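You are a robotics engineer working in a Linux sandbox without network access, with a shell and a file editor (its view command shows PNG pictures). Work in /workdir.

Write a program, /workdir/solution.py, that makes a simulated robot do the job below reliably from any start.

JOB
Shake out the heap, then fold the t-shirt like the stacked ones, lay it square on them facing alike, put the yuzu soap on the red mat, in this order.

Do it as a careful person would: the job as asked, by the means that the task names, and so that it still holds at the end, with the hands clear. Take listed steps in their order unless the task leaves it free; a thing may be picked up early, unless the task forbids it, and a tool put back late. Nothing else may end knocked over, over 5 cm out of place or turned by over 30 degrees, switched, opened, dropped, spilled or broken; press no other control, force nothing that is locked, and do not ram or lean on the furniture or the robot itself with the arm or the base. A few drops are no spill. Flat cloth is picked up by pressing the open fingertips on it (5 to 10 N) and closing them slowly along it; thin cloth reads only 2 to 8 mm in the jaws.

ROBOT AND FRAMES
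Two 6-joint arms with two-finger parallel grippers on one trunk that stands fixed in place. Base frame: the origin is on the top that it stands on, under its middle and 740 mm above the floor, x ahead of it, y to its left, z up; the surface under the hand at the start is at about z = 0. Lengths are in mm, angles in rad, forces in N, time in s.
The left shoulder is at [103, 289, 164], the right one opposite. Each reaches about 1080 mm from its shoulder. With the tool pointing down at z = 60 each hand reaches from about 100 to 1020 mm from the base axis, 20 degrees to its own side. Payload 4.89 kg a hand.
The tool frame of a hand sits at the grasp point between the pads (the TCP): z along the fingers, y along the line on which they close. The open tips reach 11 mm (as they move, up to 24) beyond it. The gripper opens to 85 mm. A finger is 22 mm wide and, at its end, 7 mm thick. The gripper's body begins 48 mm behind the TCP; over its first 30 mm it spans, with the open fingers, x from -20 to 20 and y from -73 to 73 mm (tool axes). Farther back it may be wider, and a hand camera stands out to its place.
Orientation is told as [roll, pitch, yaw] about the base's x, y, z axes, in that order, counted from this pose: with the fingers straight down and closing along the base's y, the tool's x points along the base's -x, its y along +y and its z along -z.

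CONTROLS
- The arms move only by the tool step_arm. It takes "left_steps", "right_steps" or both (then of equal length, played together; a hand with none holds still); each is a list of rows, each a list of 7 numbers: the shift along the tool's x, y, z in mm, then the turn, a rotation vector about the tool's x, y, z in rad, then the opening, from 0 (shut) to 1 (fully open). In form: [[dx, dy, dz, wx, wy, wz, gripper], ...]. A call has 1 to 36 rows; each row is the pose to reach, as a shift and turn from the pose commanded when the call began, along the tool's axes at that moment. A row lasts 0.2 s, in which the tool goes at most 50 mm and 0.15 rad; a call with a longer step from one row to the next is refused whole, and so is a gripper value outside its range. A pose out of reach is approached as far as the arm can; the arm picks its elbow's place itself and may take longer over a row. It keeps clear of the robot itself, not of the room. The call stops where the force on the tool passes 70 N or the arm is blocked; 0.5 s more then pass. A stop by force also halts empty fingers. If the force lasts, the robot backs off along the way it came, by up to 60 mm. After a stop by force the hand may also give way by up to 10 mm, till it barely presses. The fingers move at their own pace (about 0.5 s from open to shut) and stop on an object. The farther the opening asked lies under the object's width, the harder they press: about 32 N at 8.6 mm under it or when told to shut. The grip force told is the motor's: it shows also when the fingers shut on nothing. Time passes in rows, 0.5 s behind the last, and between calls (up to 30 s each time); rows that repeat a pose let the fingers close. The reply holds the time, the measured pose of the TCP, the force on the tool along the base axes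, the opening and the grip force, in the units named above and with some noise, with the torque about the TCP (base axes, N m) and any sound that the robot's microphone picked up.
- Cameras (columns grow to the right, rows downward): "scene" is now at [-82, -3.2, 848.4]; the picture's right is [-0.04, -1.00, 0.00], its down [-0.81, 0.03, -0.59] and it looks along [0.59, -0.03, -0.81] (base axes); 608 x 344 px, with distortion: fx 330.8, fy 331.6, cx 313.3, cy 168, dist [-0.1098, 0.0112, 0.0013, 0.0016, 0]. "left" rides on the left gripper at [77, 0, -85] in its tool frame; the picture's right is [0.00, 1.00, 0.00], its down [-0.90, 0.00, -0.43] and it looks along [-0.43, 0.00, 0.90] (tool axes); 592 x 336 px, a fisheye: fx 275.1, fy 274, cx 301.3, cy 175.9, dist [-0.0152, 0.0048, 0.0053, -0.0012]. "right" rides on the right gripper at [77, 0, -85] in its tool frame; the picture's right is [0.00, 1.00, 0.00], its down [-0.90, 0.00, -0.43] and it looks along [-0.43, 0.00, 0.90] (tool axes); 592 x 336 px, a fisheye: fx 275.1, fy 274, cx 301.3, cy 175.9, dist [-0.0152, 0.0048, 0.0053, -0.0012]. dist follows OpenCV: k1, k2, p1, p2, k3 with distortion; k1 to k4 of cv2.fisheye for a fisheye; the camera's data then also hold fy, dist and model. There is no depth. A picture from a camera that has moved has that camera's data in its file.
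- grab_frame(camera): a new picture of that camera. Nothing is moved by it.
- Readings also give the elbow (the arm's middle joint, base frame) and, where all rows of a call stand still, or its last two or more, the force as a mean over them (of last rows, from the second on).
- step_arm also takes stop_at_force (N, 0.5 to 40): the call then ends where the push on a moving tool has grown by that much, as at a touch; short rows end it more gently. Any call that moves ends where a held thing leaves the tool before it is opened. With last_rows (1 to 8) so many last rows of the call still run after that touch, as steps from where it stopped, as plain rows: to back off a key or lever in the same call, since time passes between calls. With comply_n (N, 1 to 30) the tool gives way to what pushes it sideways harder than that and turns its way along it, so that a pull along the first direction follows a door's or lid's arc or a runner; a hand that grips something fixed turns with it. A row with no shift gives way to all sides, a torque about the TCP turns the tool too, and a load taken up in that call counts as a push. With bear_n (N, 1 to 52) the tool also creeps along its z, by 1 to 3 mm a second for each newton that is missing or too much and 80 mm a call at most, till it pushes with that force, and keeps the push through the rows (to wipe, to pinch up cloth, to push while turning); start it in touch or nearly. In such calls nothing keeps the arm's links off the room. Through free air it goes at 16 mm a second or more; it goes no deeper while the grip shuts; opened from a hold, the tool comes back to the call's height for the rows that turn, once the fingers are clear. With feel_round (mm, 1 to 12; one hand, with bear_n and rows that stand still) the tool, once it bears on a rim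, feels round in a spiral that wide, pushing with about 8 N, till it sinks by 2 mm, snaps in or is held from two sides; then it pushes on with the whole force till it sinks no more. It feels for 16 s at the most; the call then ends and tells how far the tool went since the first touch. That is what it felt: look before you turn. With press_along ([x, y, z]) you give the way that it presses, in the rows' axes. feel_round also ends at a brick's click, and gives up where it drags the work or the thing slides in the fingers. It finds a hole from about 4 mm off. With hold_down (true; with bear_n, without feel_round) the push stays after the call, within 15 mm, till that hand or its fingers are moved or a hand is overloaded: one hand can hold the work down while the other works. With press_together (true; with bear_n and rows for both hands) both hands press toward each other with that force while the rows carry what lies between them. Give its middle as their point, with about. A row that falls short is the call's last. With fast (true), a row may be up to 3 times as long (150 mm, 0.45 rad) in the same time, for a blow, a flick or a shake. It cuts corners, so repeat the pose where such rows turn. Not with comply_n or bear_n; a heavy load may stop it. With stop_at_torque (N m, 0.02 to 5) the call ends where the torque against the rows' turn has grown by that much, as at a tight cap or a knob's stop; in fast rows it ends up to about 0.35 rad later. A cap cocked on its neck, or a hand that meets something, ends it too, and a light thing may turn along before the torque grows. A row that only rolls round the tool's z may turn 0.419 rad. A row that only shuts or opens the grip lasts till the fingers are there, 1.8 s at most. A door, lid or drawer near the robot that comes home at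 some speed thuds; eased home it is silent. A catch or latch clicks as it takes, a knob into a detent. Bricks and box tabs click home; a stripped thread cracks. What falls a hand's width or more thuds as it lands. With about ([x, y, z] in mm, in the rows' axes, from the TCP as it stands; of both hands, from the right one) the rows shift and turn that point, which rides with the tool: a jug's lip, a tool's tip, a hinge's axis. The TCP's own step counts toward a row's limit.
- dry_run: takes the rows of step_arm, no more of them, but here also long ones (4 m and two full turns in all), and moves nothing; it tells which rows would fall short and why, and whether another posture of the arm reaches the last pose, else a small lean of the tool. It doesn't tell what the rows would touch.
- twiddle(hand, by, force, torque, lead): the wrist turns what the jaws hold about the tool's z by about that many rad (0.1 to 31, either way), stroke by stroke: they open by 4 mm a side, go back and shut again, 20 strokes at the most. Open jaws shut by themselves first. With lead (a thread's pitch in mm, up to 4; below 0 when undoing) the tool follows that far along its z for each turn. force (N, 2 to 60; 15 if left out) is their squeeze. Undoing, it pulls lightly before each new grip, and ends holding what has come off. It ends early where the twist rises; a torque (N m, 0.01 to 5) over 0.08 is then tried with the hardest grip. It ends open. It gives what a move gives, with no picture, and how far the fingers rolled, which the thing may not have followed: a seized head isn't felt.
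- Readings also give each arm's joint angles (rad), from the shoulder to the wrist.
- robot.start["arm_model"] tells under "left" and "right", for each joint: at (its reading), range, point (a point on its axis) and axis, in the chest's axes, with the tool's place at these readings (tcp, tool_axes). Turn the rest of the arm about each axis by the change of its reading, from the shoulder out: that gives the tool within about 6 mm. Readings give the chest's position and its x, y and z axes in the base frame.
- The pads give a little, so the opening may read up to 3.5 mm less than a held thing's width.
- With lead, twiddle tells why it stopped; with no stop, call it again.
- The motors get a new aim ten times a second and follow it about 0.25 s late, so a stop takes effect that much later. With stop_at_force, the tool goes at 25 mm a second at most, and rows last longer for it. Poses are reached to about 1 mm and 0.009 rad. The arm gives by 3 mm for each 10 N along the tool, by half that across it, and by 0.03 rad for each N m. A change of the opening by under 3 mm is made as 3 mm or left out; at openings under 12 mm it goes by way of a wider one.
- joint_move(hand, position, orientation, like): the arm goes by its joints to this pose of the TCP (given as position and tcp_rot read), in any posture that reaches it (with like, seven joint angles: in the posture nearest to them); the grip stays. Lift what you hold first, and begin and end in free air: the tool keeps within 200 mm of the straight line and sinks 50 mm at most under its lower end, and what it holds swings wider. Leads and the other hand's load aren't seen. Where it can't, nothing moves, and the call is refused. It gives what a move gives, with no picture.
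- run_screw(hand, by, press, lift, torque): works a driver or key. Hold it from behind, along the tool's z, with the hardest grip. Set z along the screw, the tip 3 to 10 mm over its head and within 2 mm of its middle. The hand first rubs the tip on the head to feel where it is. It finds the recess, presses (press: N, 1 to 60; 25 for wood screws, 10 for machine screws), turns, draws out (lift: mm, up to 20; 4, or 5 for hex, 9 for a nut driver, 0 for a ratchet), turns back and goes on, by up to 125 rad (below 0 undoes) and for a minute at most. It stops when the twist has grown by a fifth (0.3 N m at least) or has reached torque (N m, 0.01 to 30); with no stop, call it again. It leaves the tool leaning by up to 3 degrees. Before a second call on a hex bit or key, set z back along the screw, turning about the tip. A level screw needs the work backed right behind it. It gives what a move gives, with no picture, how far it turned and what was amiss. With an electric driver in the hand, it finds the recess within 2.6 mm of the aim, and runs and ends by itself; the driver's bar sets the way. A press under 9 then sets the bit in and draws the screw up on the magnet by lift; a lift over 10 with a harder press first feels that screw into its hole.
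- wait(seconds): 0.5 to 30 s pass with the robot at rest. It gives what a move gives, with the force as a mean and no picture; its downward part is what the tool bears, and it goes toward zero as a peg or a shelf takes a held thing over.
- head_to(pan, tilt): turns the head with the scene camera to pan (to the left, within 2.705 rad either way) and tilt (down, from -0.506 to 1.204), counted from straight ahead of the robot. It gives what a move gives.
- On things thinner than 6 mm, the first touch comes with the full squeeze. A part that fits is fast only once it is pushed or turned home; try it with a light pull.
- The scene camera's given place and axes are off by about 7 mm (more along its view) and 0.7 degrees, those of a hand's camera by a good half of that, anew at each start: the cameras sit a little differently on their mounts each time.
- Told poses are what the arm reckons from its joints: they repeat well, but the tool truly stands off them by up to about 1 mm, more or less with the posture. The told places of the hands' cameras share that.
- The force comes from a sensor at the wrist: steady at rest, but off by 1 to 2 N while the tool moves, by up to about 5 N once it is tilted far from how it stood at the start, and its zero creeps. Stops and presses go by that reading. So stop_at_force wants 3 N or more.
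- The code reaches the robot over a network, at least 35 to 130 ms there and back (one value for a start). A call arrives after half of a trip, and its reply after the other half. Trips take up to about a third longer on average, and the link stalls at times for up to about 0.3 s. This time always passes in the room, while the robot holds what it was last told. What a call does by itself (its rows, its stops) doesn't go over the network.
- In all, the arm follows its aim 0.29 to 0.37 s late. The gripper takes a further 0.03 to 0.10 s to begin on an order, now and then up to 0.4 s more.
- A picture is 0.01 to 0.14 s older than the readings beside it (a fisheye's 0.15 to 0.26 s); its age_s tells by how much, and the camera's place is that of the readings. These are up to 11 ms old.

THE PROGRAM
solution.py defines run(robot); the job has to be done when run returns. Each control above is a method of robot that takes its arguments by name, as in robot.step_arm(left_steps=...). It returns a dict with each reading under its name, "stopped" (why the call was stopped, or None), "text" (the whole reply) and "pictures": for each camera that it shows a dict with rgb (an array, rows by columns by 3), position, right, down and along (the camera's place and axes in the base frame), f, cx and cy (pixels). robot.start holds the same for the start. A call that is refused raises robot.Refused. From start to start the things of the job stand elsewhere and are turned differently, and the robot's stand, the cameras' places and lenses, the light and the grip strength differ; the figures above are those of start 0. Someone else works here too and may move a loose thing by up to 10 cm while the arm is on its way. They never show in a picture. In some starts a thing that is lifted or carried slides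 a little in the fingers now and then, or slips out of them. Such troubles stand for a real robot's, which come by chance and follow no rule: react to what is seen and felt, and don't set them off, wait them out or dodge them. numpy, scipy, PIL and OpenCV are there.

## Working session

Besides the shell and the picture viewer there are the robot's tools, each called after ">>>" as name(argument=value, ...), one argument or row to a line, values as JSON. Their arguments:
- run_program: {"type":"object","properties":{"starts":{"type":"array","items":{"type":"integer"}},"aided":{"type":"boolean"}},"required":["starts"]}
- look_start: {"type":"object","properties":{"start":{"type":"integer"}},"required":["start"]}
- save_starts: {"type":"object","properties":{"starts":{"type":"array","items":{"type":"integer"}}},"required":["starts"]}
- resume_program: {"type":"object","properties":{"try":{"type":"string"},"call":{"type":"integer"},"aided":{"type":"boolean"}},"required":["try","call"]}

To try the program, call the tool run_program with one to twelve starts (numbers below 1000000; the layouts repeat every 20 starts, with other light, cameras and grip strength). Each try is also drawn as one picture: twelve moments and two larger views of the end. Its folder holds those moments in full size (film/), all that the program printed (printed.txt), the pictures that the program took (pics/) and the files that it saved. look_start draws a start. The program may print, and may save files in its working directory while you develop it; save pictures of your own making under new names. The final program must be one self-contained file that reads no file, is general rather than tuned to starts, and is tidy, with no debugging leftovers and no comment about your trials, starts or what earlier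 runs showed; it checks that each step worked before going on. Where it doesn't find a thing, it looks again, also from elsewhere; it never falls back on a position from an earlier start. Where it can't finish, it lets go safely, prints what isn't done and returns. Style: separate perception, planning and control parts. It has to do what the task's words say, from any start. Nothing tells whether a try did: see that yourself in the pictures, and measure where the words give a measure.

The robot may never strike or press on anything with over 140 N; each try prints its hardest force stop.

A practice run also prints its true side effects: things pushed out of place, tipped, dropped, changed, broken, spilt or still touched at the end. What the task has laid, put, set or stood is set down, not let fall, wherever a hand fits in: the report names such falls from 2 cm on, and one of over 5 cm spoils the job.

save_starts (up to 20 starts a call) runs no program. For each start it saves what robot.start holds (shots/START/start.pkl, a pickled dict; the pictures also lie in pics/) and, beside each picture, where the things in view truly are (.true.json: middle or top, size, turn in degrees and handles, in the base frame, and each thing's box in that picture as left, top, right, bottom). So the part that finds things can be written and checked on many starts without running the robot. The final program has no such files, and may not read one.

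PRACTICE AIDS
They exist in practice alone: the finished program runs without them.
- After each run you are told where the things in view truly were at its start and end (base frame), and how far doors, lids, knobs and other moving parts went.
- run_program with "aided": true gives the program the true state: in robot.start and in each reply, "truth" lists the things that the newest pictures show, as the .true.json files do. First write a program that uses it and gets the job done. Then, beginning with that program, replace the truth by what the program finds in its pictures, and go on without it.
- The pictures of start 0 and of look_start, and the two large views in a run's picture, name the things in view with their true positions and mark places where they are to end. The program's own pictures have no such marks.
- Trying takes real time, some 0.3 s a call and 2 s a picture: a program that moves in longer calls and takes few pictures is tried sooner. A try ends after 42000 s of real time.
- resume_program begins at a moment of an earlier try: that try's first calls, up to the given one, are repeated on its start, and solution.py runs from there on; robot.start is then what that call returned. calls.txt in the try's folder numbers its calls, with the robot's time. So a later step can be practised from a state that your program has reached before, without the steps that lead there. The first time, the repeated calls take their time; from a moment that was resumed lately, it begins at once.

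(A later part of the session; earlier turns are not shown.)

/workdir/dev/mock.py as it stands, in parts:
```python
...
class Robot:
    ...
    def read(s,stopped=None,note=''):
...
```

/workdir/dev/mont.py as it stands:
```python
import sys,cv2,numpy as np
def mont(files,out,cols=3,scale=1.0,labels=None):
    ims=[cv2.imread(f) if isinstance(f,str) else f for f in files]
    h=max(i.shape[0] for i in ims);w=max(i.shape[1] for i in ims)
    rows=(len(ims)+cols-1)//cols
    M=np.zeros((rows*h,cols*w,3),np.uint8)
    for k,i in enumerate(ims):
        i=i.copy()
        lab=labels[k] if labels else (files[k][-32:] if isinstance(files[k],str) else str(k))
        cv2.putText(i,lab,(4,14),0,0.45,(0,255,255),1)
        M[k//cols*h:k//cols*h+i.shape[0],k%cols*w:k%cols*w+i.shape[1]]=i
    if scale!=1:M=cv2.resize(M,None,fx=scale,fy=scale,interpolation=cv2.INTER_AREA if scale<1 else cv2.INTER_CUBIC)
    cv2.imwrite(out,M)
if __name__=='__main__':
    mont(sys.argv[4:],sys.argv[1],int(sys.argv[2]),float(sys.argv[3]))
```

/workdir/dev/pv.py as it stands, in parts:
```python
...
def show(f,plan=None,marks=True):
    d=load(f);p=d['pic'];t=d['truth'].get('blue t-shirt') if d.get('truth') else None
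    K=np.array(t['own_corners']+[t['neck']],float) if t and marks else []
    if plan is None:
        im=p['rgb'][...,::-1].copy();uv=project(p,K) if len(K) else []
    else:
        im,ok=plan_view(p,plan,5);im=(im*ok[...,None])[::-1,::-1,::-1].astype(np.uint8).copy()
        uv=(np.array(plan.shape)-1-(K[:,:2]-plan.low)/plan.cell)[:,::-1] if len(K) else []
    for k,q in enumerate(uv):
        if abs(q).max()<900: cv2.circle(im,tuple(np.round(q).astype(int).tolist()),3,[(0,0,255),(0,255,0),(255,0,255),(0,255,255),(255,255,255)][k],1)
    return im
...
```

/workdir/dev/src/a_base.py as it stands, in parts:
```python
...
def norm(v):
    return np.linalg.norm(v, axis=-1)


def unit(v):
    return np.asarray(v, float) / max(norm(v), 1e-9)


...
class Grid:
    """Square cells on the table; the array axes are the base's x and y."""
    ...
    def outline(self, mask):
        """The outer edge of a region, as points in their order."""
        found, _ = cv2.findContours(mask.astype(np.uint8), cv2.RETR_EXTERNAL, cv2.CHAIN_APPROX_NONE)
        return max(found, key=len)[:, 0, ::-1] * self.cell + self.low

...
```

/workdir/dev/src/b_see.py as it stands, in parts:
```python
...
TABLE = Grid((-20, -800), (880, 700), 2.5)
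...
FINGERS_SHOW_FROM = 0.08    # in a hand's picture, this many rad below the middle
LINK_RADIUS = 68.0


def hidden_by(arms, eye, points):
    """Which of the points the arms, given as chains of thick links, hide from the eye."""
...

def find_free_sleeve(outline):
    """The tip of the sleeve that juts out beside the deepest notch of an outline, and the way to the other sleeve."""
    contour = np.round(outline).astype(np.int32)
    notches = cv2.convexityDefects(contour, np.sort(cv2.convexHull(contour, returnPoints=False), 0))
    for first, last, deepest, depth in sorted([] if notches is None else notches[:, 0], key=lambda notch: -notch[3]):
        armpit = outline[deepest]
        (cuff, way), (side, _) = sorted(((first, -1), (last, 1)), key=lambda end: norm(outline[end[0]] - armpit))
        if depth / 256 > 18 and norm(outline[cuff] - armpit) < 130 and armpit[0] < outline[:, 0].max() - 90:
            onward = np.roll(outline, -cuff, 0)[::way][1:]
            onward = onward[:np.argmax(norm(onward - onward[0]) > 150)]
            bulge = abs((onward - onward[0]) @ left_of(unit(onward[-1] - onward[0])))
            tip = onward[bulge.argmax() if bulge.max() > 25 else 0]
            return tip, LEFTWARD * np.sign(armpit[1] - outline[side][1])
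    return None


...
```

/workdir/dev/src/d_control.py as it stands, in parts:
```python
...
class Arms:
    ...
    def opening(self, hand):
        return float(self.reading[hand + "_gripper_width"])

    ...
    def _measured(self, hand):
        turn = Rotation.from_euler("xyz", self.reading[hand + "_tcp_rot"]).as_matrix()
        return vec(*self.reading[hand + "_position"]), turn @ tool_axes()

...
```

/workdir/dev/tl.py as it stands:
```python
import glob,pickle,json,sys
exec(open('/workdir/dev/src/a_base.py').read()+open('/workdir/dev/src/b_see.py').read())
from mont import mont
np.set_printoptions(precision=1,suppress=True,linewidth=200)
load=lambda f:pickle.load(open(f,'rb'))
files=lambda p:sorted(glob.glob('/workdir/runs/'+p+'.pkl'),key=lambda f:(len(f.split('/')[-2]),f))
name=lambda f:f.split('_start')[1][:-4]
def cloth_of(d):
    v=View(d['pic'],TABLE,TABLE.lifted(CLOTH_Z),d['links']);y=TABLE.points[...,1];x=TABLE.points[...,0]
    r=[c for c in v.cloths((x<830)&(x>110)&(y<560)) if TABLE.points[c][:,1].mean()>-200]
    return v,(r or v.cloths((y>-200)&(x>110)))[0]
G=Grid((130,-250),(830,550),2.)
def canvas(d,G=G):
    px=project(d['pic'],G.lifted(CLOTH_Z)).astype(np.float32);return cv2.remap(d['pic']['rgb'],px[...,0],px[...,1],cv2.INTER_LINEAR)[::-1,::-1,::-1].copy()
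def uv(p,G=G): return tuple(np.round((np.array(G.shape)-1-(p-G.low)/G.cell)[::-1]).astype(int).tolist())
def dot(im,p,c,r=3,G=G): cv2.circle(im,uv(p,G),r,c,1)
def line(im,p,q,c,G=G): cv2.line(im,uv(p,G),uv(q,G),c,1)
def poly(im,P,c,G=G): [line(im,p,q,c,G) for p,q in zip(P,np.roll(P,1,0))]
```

View /workdir/dev/a.png

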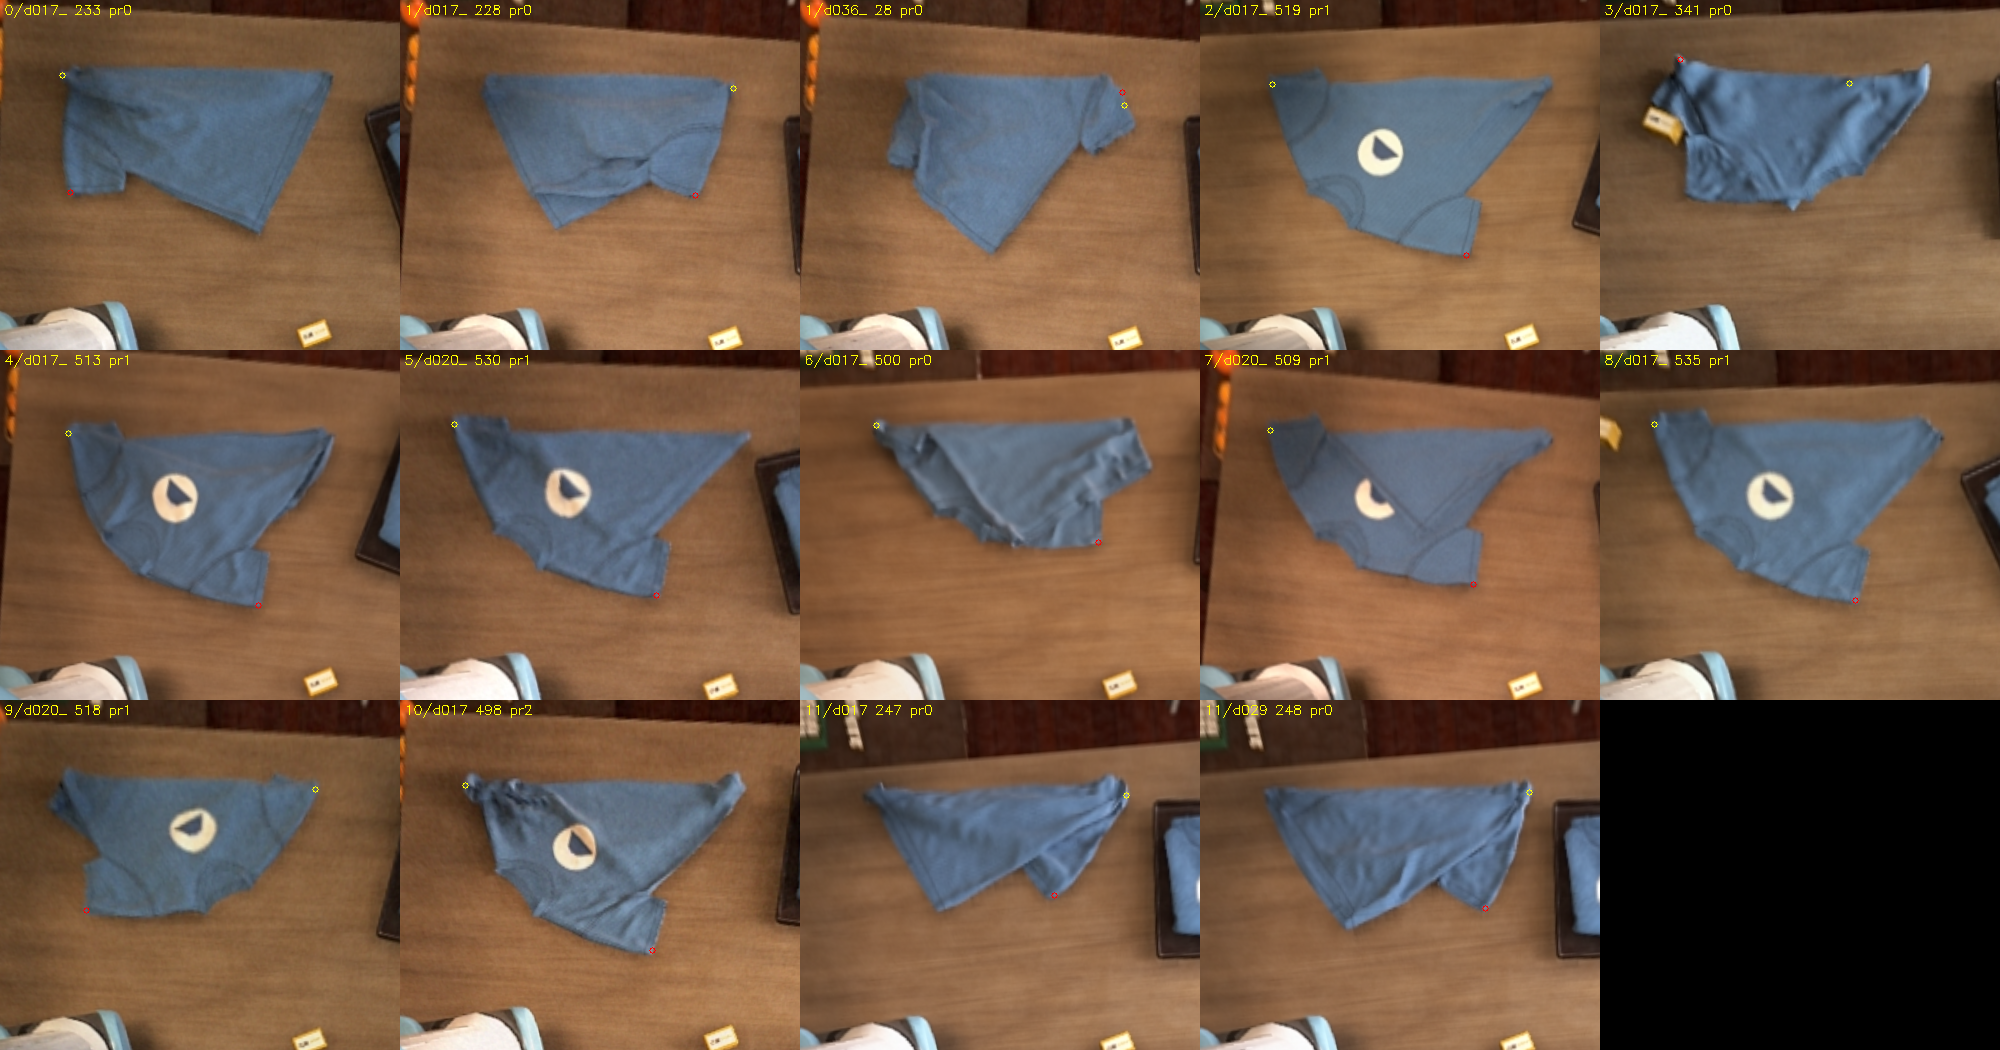

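View /workdir/dev/b.png

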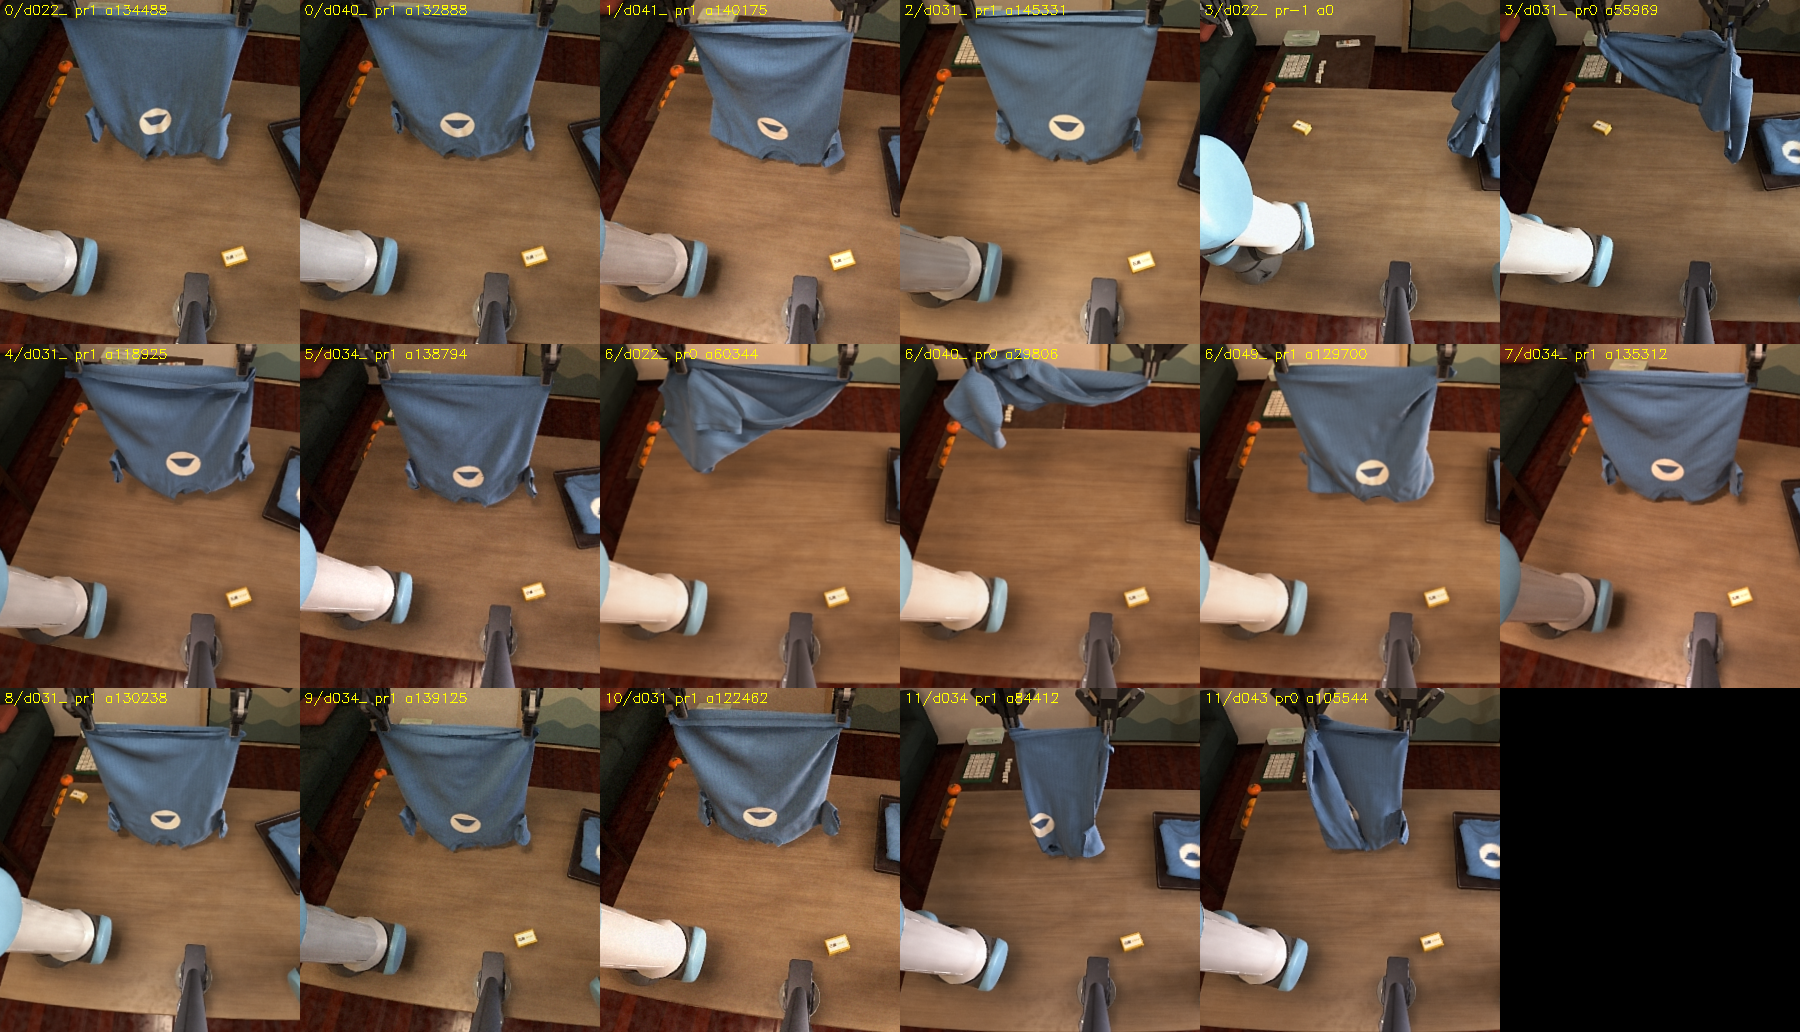

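```bash
cd /workdir/dev; cat > t5.py <<'E'
from tl import *
for i in range(12):
    print('==',i)
    for f in files(f'005_start{i}/*scene'):
        if not any(k in f for k in('heap','trail','hang')):continue
        d=load(f);t=d['truth']['blue t-shirt'];K=np.array(t['own_corners']+[t['neck']],float);r=d['reading']
        s=''
        for h in HANDS:
            p=np.array(r[h+'_position']);k=norm(K-p).argmin()
            s+=f' {h[0]}:{k}({norm(K[k]-p):.0f})' if r[h+'_gripper_width']<20 else f' {h[0]}:-'
        print(name(f)[2:].replace('_scene',''),s,(K[:,:2].round().astype(int).tolist() if 'heap' in f else ''),end=' |')
    print()
E
python3 t5.py; python3 pv.py a.png 6 1 plan:230:-80:650:340:1.4 '005_start*/*_heap_scene'
```

```text
== 0
d005_heap  l:- r:- [[469, 179], [484, 94], [361, 94], [541, 158], [412, 15]] |d007_atrail0  l:2(30) r:-  |d010_atrail1  l:- r:0(25)  |d013_adiag_hang  l:4(18) r:0(25)  |d022_c0hem_hang  l:1(23) r:0(28)  |d031_c1sleeves_hang  l:2(29) r:3(29)  |d040_c2hem_hang  l:1(18) r:0(28)  |
== 1
d005_heap  l:- r:- [[361, 92], [415, 136], [527, 96], [444, 73], [437, 91]] |d007_atrail0  l:1(132) r:-  |d010_atrail1  l:- r:4(66)  |d013_adiag_hang  l:1(104) r:4(64)  |d019_b0trail0  l:1(90) r:-  |d022_b0trail1  l:- r:3(130)  |d026_b0trail2  l:1(31) r:-  |d029_b0trail3  l:- r:3(87)  |d032_b0diag_hang  l:2(183) r:3(92)  |d041_c1hem_hang  l:1(10) r:0(19)  |
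== 2
d005_heap  l:- r:- [[442, 237], [462, 152], [340, 145], [516, 220], [395, 70]] |d007_atrail0  l:2(32) r:-  |d010_atrail1  l:- r:0(25)  |d013_adiag_hang  l:2(25) r:0(26)  |d022_c0sleeves_hang  l:2(13) r:3(17)  |d031_c1hem_hang  l:1(27) r:0(24)  |
== 3
d005_heap  l:- r:- [[370, 83], [379, 153], [523, 153], [449, 106], [430, 92]] |d007_atrail0  l:1(156) r:-  |d010_atrail1  l:- r:2(12)  |d013_adiag_hang  l:0(116) r:2(11)  |d022_c0hem_hang  l:1(625) r:1(34)  |d031_c1hem_hang  l:0(14) r:1(9)  |d040_c2sleeves_hang  l:3(4) r:2(20)  |
== 4
d005_heap  l:- r:- [[490, 180], [499, 93], [377, 102], [561, 154], [423, 20]] |d007_atrail0  l:2(28) r:-  |d010_atrail1  l:- r:0(69)  |d013_adiag_hang  l:2(22) r:0(69)  |d022_c0sleeves_hang  l:2(13) r:3(13)  |d031_c1hem_hang  l:1(37) r:0(37)  |
== 5
d005_heap  l:- r:- [[472, 217], [487, 131], [365, 131], [544, 197], [416, 53]] |d007_atrail0  l:2(33) r:-  |d010_atrail1  l:2(30) r:-  |d013_atrail2  l:- r:0(25)  |d016_adiag_hang  l:2(16) r:0(25)  |d025_c0sleeves_hang  l:2(17) r:3(18)  |d034_c1hem_hang  l:1(31) r:0(28)  |
== 6
d005_heap  l:- r:- [[509, 195], [461, 146], [345, 174], [424, 206], [434, 188]] |d007_atrail0  l:2(46) r:-  |d010_atrail1  l:- r:0(92)  |d013_adiag_hang  l:2(24) r:0(101)  |d022_c0hem_hang  l:1(19) r:0(31)  |d031_c1sleeves_hang  l:2(14) r:3(19)  |d040_c2hem_hang  l:3(81) r:0(20)  |d049_c3hem_hang  l:1(23) r:0(11)  |
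== 7
d005_heap  l:- r:- [[512, 140], [457, 98], [346, 143], [430, 163], [437, 144]] |d007_atrail0  l:2(55) r:-  |d010_atrail1  l:- r:0(116)  |d013_atrail2  l:2(20) r:-  |d016_adiag_hang  l:2(19) r:0(25)  |d025_c0sleeves_hang  l:2(18) r:3(18)  |d034_c1hem_hang  l:1(37) r:0(38)  |
== 8
d005_heap  l:- r:- [[397, 81], [376, 164], [499, 174], [323, 98], [440, 250]] |d007_atrail0  l:2(38) r:-  |d010_atrail1  l:- r:0(25)  |d013_adiag_hang  l:2(18) r:0(34)  |d022_c0sleeves_hang  l:2(6) r:3(16)  |d031_c1hem_hang  l:1(28) r:0(30)  |
== 9
d005_heap  l:- r:- [[432, 47], [418, 133], [540, 131], [360, 69], [491, 211]] |d007_atrail0  l:2(28) r:-  |d010_atrail1  l:- r:3(62)  |d013_atrail2  l:1(102) r:-  |d016_adiag_hang  l:1(104) r:3(25)  |d025_c0sleeves_hang  l:2(14) r:3(20)  |d034_c1hem_hang  l:1(23) r:0(32)  |
== 10
/d005_heap  l:- r:- [[476, 202], [490, 116], [367, 118], [548, 180], [417, 39]] |/d007_atrail0  l:2(36) r:-  |/d010_atrail1  l:- r:0(26)  |/d013_adiag_hang  l:2(27) r:0(26)  |/d022_c0sleeves_hang  l:2(3) r:3(15)  |/d031_c1hem_hang  l:1(35) r:0(39)  |
== 11
/d005_heap  l:- r:- [[326, 109], [373, 160], [490, 136], [411, 101], [401, 118]] |/d007_atrail0  l:1(141) r:-  |/d010_atrail1  l:- r:4(24)  |/d013_adiag_hang  l:1(61) r:4(24)  |/d019_b0trail0  l:1(98) r:-  |/d022_b0trail1  l:- r:4(29)  |/d025_b0diag_hang  l:1(69) r:4(35)  |/d034_c1hem_hang  l:1(1) r:0(24)  |/d043_c2hem_hang  l:1(1) r:0(14)  |
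```

View /workdir/dev/a.png

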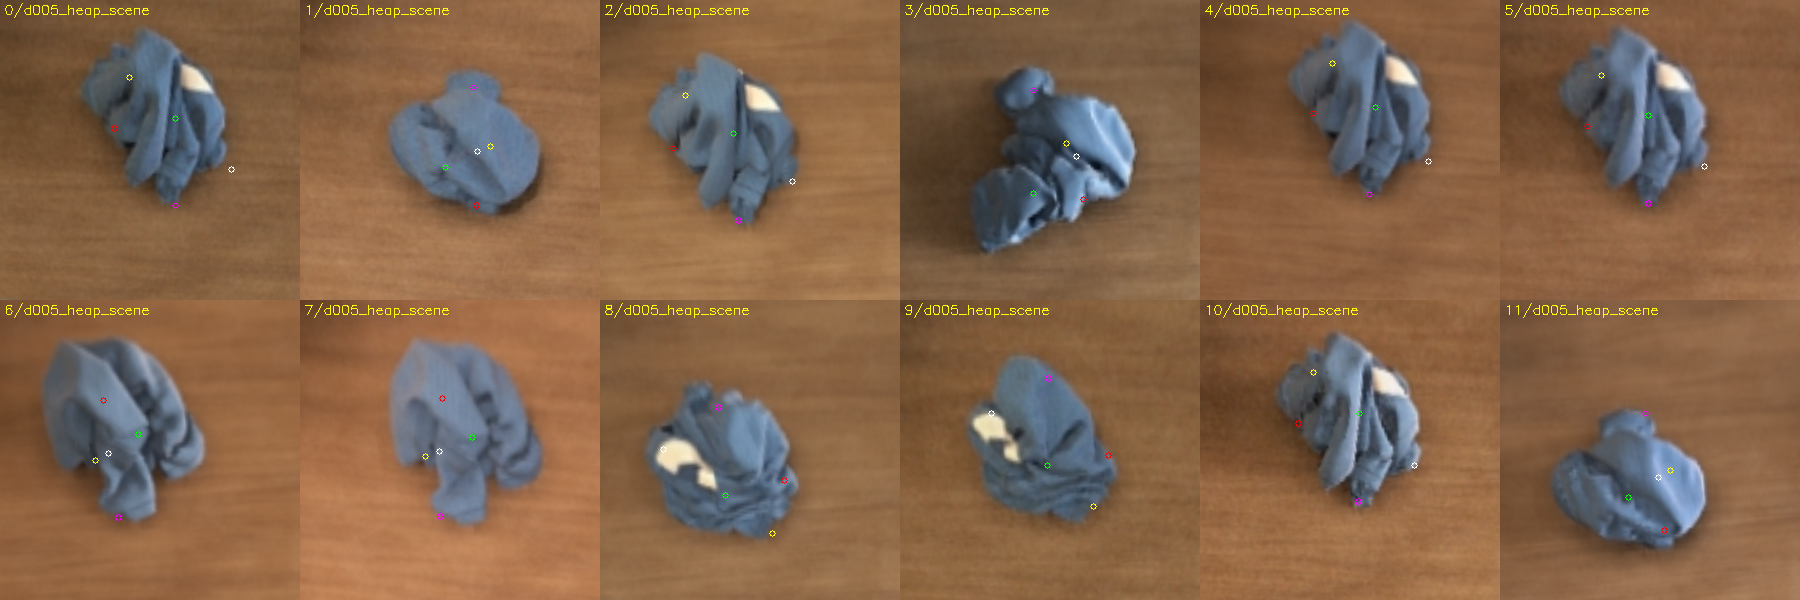

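```bash
cd /workdir/dev; for i in 0 1 2 3 4 5 6 7 8 9 10 11; do echo "== $i: $(grep -E '^gap|taut|MISSED|SHORT HANG' ../runs/005_start$i/log.txt | sed -E 's/([0-9]+)\.[0-9]+/\1/g' | tr '\n' ';')"; done
cat > t6.py <<'E'
from tl import *
def jutting_end(points, outline, radius=55):
    support=(norm(outline[::2,None]-points[None,::3])<radius).sum(1)
    end=outline[::2][support.argmin()]
    return end, unit(end-points[norm(points-end)<radius].mean(0))
ims=[];names=[];G2=Grid((230,-80),(650,340),1.4)
D=[load(f) for f in files('005_*/*_heap_scene')]
for i in range(12,20):
    s=load(f'/workdir/shots/{i}/start.pkl');T={t['name']:t for c in('scene','left','right') for t in json.load(open(f'/workdir/shots/{i}/pics/000_{c}.true.json'))['things']}
    D.append(dict(pic=s['pictures']['scene'],links=[],truth=T))
for i,d in enumerate(D):
    v,c=cloth_of(d);P=TABLE.points[c];O=TABLE.outline(c);im=canvas(d,G2)
    for r,col in((45,(0,0,255)),(70,(0,255,0)),(100,(255,255,255))):
        e,w=jutting_end(P,O,r);dot(im,e,col,r//12,G2);line(im,e,e+25*w,col,G2)
    dot(im,np.array(d['truth']['blue t-shirt']['own_corners'][2][:2],float),(255,0,255),2,G2)
    ims.append(im);names.append(str(i))
mont(ims,'a.png',7,.9,names)
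E
python3 t6.py
```

```text
== 0: gap 369;gap 405;adiag taut 516;c0hem taut 320;c1sleeves taut 450;c2hem taut 324;
== 1: gap 379;gap 383;adiag taut 504;gap 439;SHORT HANG 1;gap 475;gap 359;b0diag taut 401;c1hem taut 328;
== 2: gap 361;gap 419;adiag taut 561;c0sleeves taut 504;c1hem taut 333;
== 3: gap 344;gap 383;adiag taut 490;c0hem taut 624;c1hem taut 273;c2sleeves taut 415;
== 4: gap 358;gap 431;adiag taut 542;c0sleeves taut 509;c1hem taut 324;
== 5: gap 369;MISSED;gap 378;gap 495;adiag taut 596;c0sleeves taut 503;c1hem taut 342;
== 6: gap 404;gap 372;adiag taut 507;c0hem taut 322;c1sleeves taut 295;c2hem taut 347;c3hem taut 319;
== 7: gap 372;gap 333;gap 433;adiag taut 568;c0sleeves taut 507;c1hem taut 341;
== 8: gap 393;gap 426;adiag taut 539;c0sleeves taut 516;c1hem taut 323;
== 9: gap 382;gap 334;gap 421;adiag taut 496;c0sleeves taut 503;c1hem taut 308;
== 10: gap 354;gap 402;adiag taut 549;c0sleeves taut 492;c1hem taut 317;
== 11: gap 401;gap 384;adiag taut 517;gap 501;gap 405;b0diag taut 528;c1hem taut 205;c2hem taut 204;
```

View /workdir/dev/a.png

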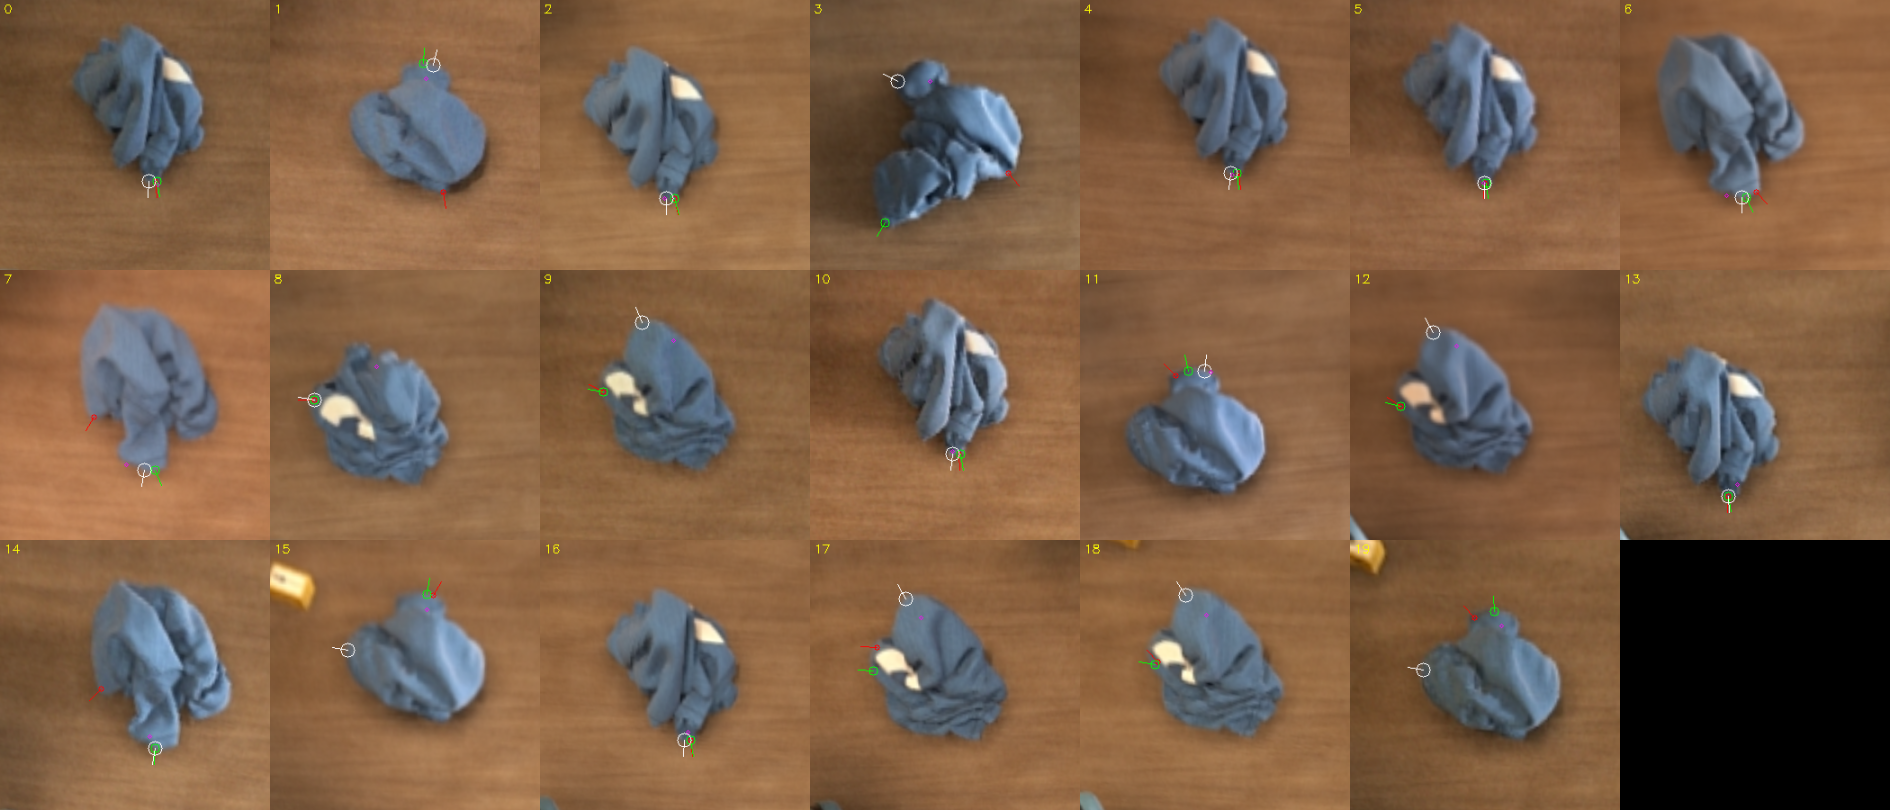

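```bash
cd /workdir/dev; grep -h "w3[0-9]" ../runs/005_start{0,1,2,4}/log.txt | head -8 | cut -c1-200; python3 - <<'E'
import re
p='/workdir/dev/src/b_see.py';s=open(p).read()
s=s.replace('''def find_free_sleeve(outline):''','''def find_jutting_end(shirt):
    """The point of a heap's outline that has the least cloth around it."""
    distances = norm(shirt.outline[:, None] - shirt.points[None, ::5])
    return shirt.outline[sum((distances < radius).sum(1) / radius ** 2 for radius in (70, 100)).argmin()]


def find_free_sleeve(outline):''')
s=s.replace('''LINK_RADIUS = 68.0
''','''LINK_RADIUS = 68.0

Shirt = namedtuple("Shirt", "points outline prints")
''')
open(p,'w').write(s)
E
cat > t6.py <<'E'
from tl import *
D=[load(f) for f in files('005_*/*_heap_scene')]
for i in range(12,20):
    s=load(f'/workdir/shots/{i}/start.pkl');T={t['name']:t for c in('scene','left','right') for t in json.load(open(f'/workdir/shots/{i}/pics/000_{c}.true.json'))['things']}
    D.append(dict(pic=s['pictures']['scene'],links=[],truth=T))
for i,d in enumerate(D):
    v,c=cloth_of(d);e=find_jutting_end(Shirt(TABLE.points[c],TABLE.outline(c),0))
    print(i,round(norm(e-d['truth']['blue t-shirt']['own_corners'][2][:2])),end=' | ')
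E
python3 t6.py; sed -n 1,12p ../runs/005_start0/log.txt | cut -c1-260; cat ../runs/005_start3/printed.txt | tail -20 | cut -c1-400; python3 -c "
import pickle
s=pickle.load(open('/workdir/shots/0/start.pkl','rb'));print(s['text'][:1500])"
```

```text
  t=9.1 real=17 l:[684. 379.  27.] F[0. 0. 0.] w38.0 r:[ 400. -330.  380.] F[ 0.  0. -0.] w85.2   []
  t=15.5 real=31 l:[142. -91.  28.] F[ 1. -0.  0.] w38.0 r:[ 400. -330.  380.] F[ 0. -0. -0.] w85.2   []
  t=70.6 real=1266 l:[400. 339. 420.] F[ 1. -0.  0.] w31.2 r:[ 400. -128.  420.] F[-0.  0.  0.] w31.6   []
  t=94.3 real=1697 l:[401. 342. 418.] F[ 1. -0. -0.] w30.8 r:[ 400. -131.  419.] F[-0.  0. -0.] w31.2   []
  t=119.3 real=2135 l:[400. 341. 420.] F[ 1. -0.  0.] w31.6 r:[ 401. -130.  421.] F[ 0.  1. -0.] w30.8   []
  t=142.3 real=2400 l:[400. 342. 420.] F[ 1. -0.  0.] w30.8 r:[ 402. -129.  420.] F[-0.  0. -0.] w31.2   []
  t=144.4 real=2405 l:[548. 291. 170.] F[ 0. -0.  1.] w30.8 r:[255. 218. 169.] F[0. 0. 0.] w31.2   []
  t=156.5 real=2630 l:[400. 341. 420.] F[ 1. -0.  0.] w31.2 r:[ 400. -130.  420.] F[ 0.  0. -0.] w28.4   []
0 7 | 1 23 | 2 12 | 3 233 | 4 4 | 5 4 | 6 32 | 7 29 | 8 109 | 9 135 | 10 5 | 11 34 | 12 127 | 13 22 | 14 20 | 15 138 | 16 15 | 17 107 | 18 111 | 19 140 | idx 0
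  t=5.1 real=8 l:[684. 380. 130.] F[ 1. -0. -0.] w70.4 r:[ 473. -355.  300.] F[-0.  0.  0.] w85.2   []
  t=7.3 real=14 l:[684. 379.  27.] F[ 0.  0. -0.] w70.4 r:[ 400. -330.  380.] F[ 0. -0. -0.] w85.2   []
  t=9.1 real=17 l:[684. 379.  27.] F[0. 0. 0.] w38.0 r:[ 400. -330.  380.] F[ 0.  0. -0.] w85.2   []
  t=15.5 real=31 l:[142. -91.  28.] F[ 1. -0.  0.] w38.0 r:[ 400. -330.  380.] F[ 0. -0. -0.] w85.2   []
  t=19.7 real=40 l:[398. 341. 420.] F[ 1.  0. -1.] w29.6 r:[ 400. -330.  380.] F[ 0. -0. -0.] w85.2   []
heap open 0.16 [[469.0, 179.0, 3.0], [484.0, 94.0, 20.0], [361.0, 94.0, 1.0], [541.0, 158.0, 1.0]] [412.0, 15.0, 3.0]
  t=22.3 real=56 l:[375.  94. 109.] F[ 0. -0. -0.] w45.6 r:[ 400. -330.  380.] F[ 0. -0. -0.] w85.2   []
  t=24.3 real=110 l:[360.  86.  27.] F[ 3. -0. 14.] w47.2 r:[ 400. -330.  380.] F[ 0. -0. -0.] w85.2   []
  t=26.4 real=188 l:[381.  84.  30.] F[-4.  0. 17.] w4.4 r:[ 400. -330.  380.] F[ 0. -0. -0.] w85.2   []
  t=34.4 real=387 l:[429. 430. 141.] F[ 0. -1. -0.] w4.0 r:[ 400. -150.  420.] F[-0. -0. -0.] w40.0   []
atrail0 open 0.26 [[458.0, 53.0, 3.0], [514.0, 231.0, 20.0], [428.0, 409.0, 119.0], [463.0, 135.0, 1.0]] [409.0, 232.0, 30.0]
time_s: 0.0
left_position: [533.8, 434.1, 309.2]
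left_tcp_rot: [0.0, 0.001, -0.002]
left_ft_force: [0.0, 0.0, 0.0]
left_wrist_torque: [0.0, 0.0, 0.0]
left_gripper_width: 85.2
left_grip_force: 0.2
left_joint angles: [-0.316, -0.084, 0.0, 1.747, 1.662, 1.571, -0.318]
left_elbow: [28.8, 401.9, 587.9]
right_position: [474.0, -24.2, 343.5]
right_tcp_rot: [0.0, 0.0, 0.0]
right_ft_force: [0.0, 0.0, 0.0]
right_wrist_torque: [0.0, 0.0, 0.0]
right_gripper_width: 85.2
right_grip_force: 0.1
right_joint angles: [0.527, 0.154, 0.0, 1.414, 1.567, 1.571, 0.525]
right_elbow: [111.9, -380.8, 584.0]
chest position: [-0.1, -0.0, 164.0]
chest axes: [[1.0, -0.0003, 0.0], [0.0003, 1.0, 0.0], [0.0, 0.0, 1.0]]
head pan, tilt: [-0.042, 0.941]
```

```bash
cd /workdir/dev; cat > t7.py <<'E'
from tl import *
for k in('half_held_left','packet_held_right'):
  for f in files(f'005_*/*{k}'):
    d=load(f);r=d['reading'];print(name(f),[(r[h+'_gripper_width'],round(r[h+'_position'][2]),round(r[h+'_ft_force'][2])) for h in HANDS])
E
python3 t7.py; python3 pv.py a.png 3 1 '005_start[024]/*packet_hover_right' '005_start[024]/*packet_held_right' '005_start[024]/*packet_up_scene' '005_start[578]/*packet_up_scene'
```

```text
0/d063_half_held_left [(2.4, 26, 3), (2.4, 27, 3)]
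1/d064_half_held_left [(2.9, 28, 6), (3.1, 26, 7)]
2/d054_half_held_left [(2.3, 26, 2), (1.3, 26, 3)]
4/d054_half_held_left [(3.2, 28, 5), (4.0, 27, 2)]
5/d057_half_held_left [(2.7, 27, 6), (1.9, 27, 7)]
6/d072_half_held_left [(2.3, 28, 6), (0.0, 26, 0)]
7/d057_half_held_left [(3.2, 28, 6), (2.4, 26, 8)]
8/d054_half_held_left [(2.4, 27, 5), (0.0, 28, 4)]
9/d057_half_held_left [(2.9, 26, 6), (2.9, 27, 8)]
10/d054_half_held_left [(3.5, 27, 3), (1.6, 26, 3)]
0/d070_packet_held_right [(28.4, 420, 0), (4.0, 28, 4)]
1/d071_packet_held_right [(30.7, 420, 0), (3.9, 27, 6)]
2/d061_packet_held_right [(30.7, 420, 0), (3.6, 28, 4)]
4/d061_packet_held_right [(31.3, 419, 0), (4.0, 28, 2)]
5/d064_packet_held_right [(31.3, 420, 0), (4.1, 28, 6)]
6/d079_packet_held_right [(31.3, 421, 0), (4.3, 28, 2)]
7/d064_packet_held_right [(28.4, 420, 0), (4.8, 27, 7)]
8/d061_packet_held_right [(30.9, 420, 1), (0.0, 27, 0)]
9/d064_packet_held_right [(30.5, 421, 0), (4.1, 29, 10)]
10/d061_packet_held_right [(30.7, 419, 0), (3.5, 27, 4)]
```

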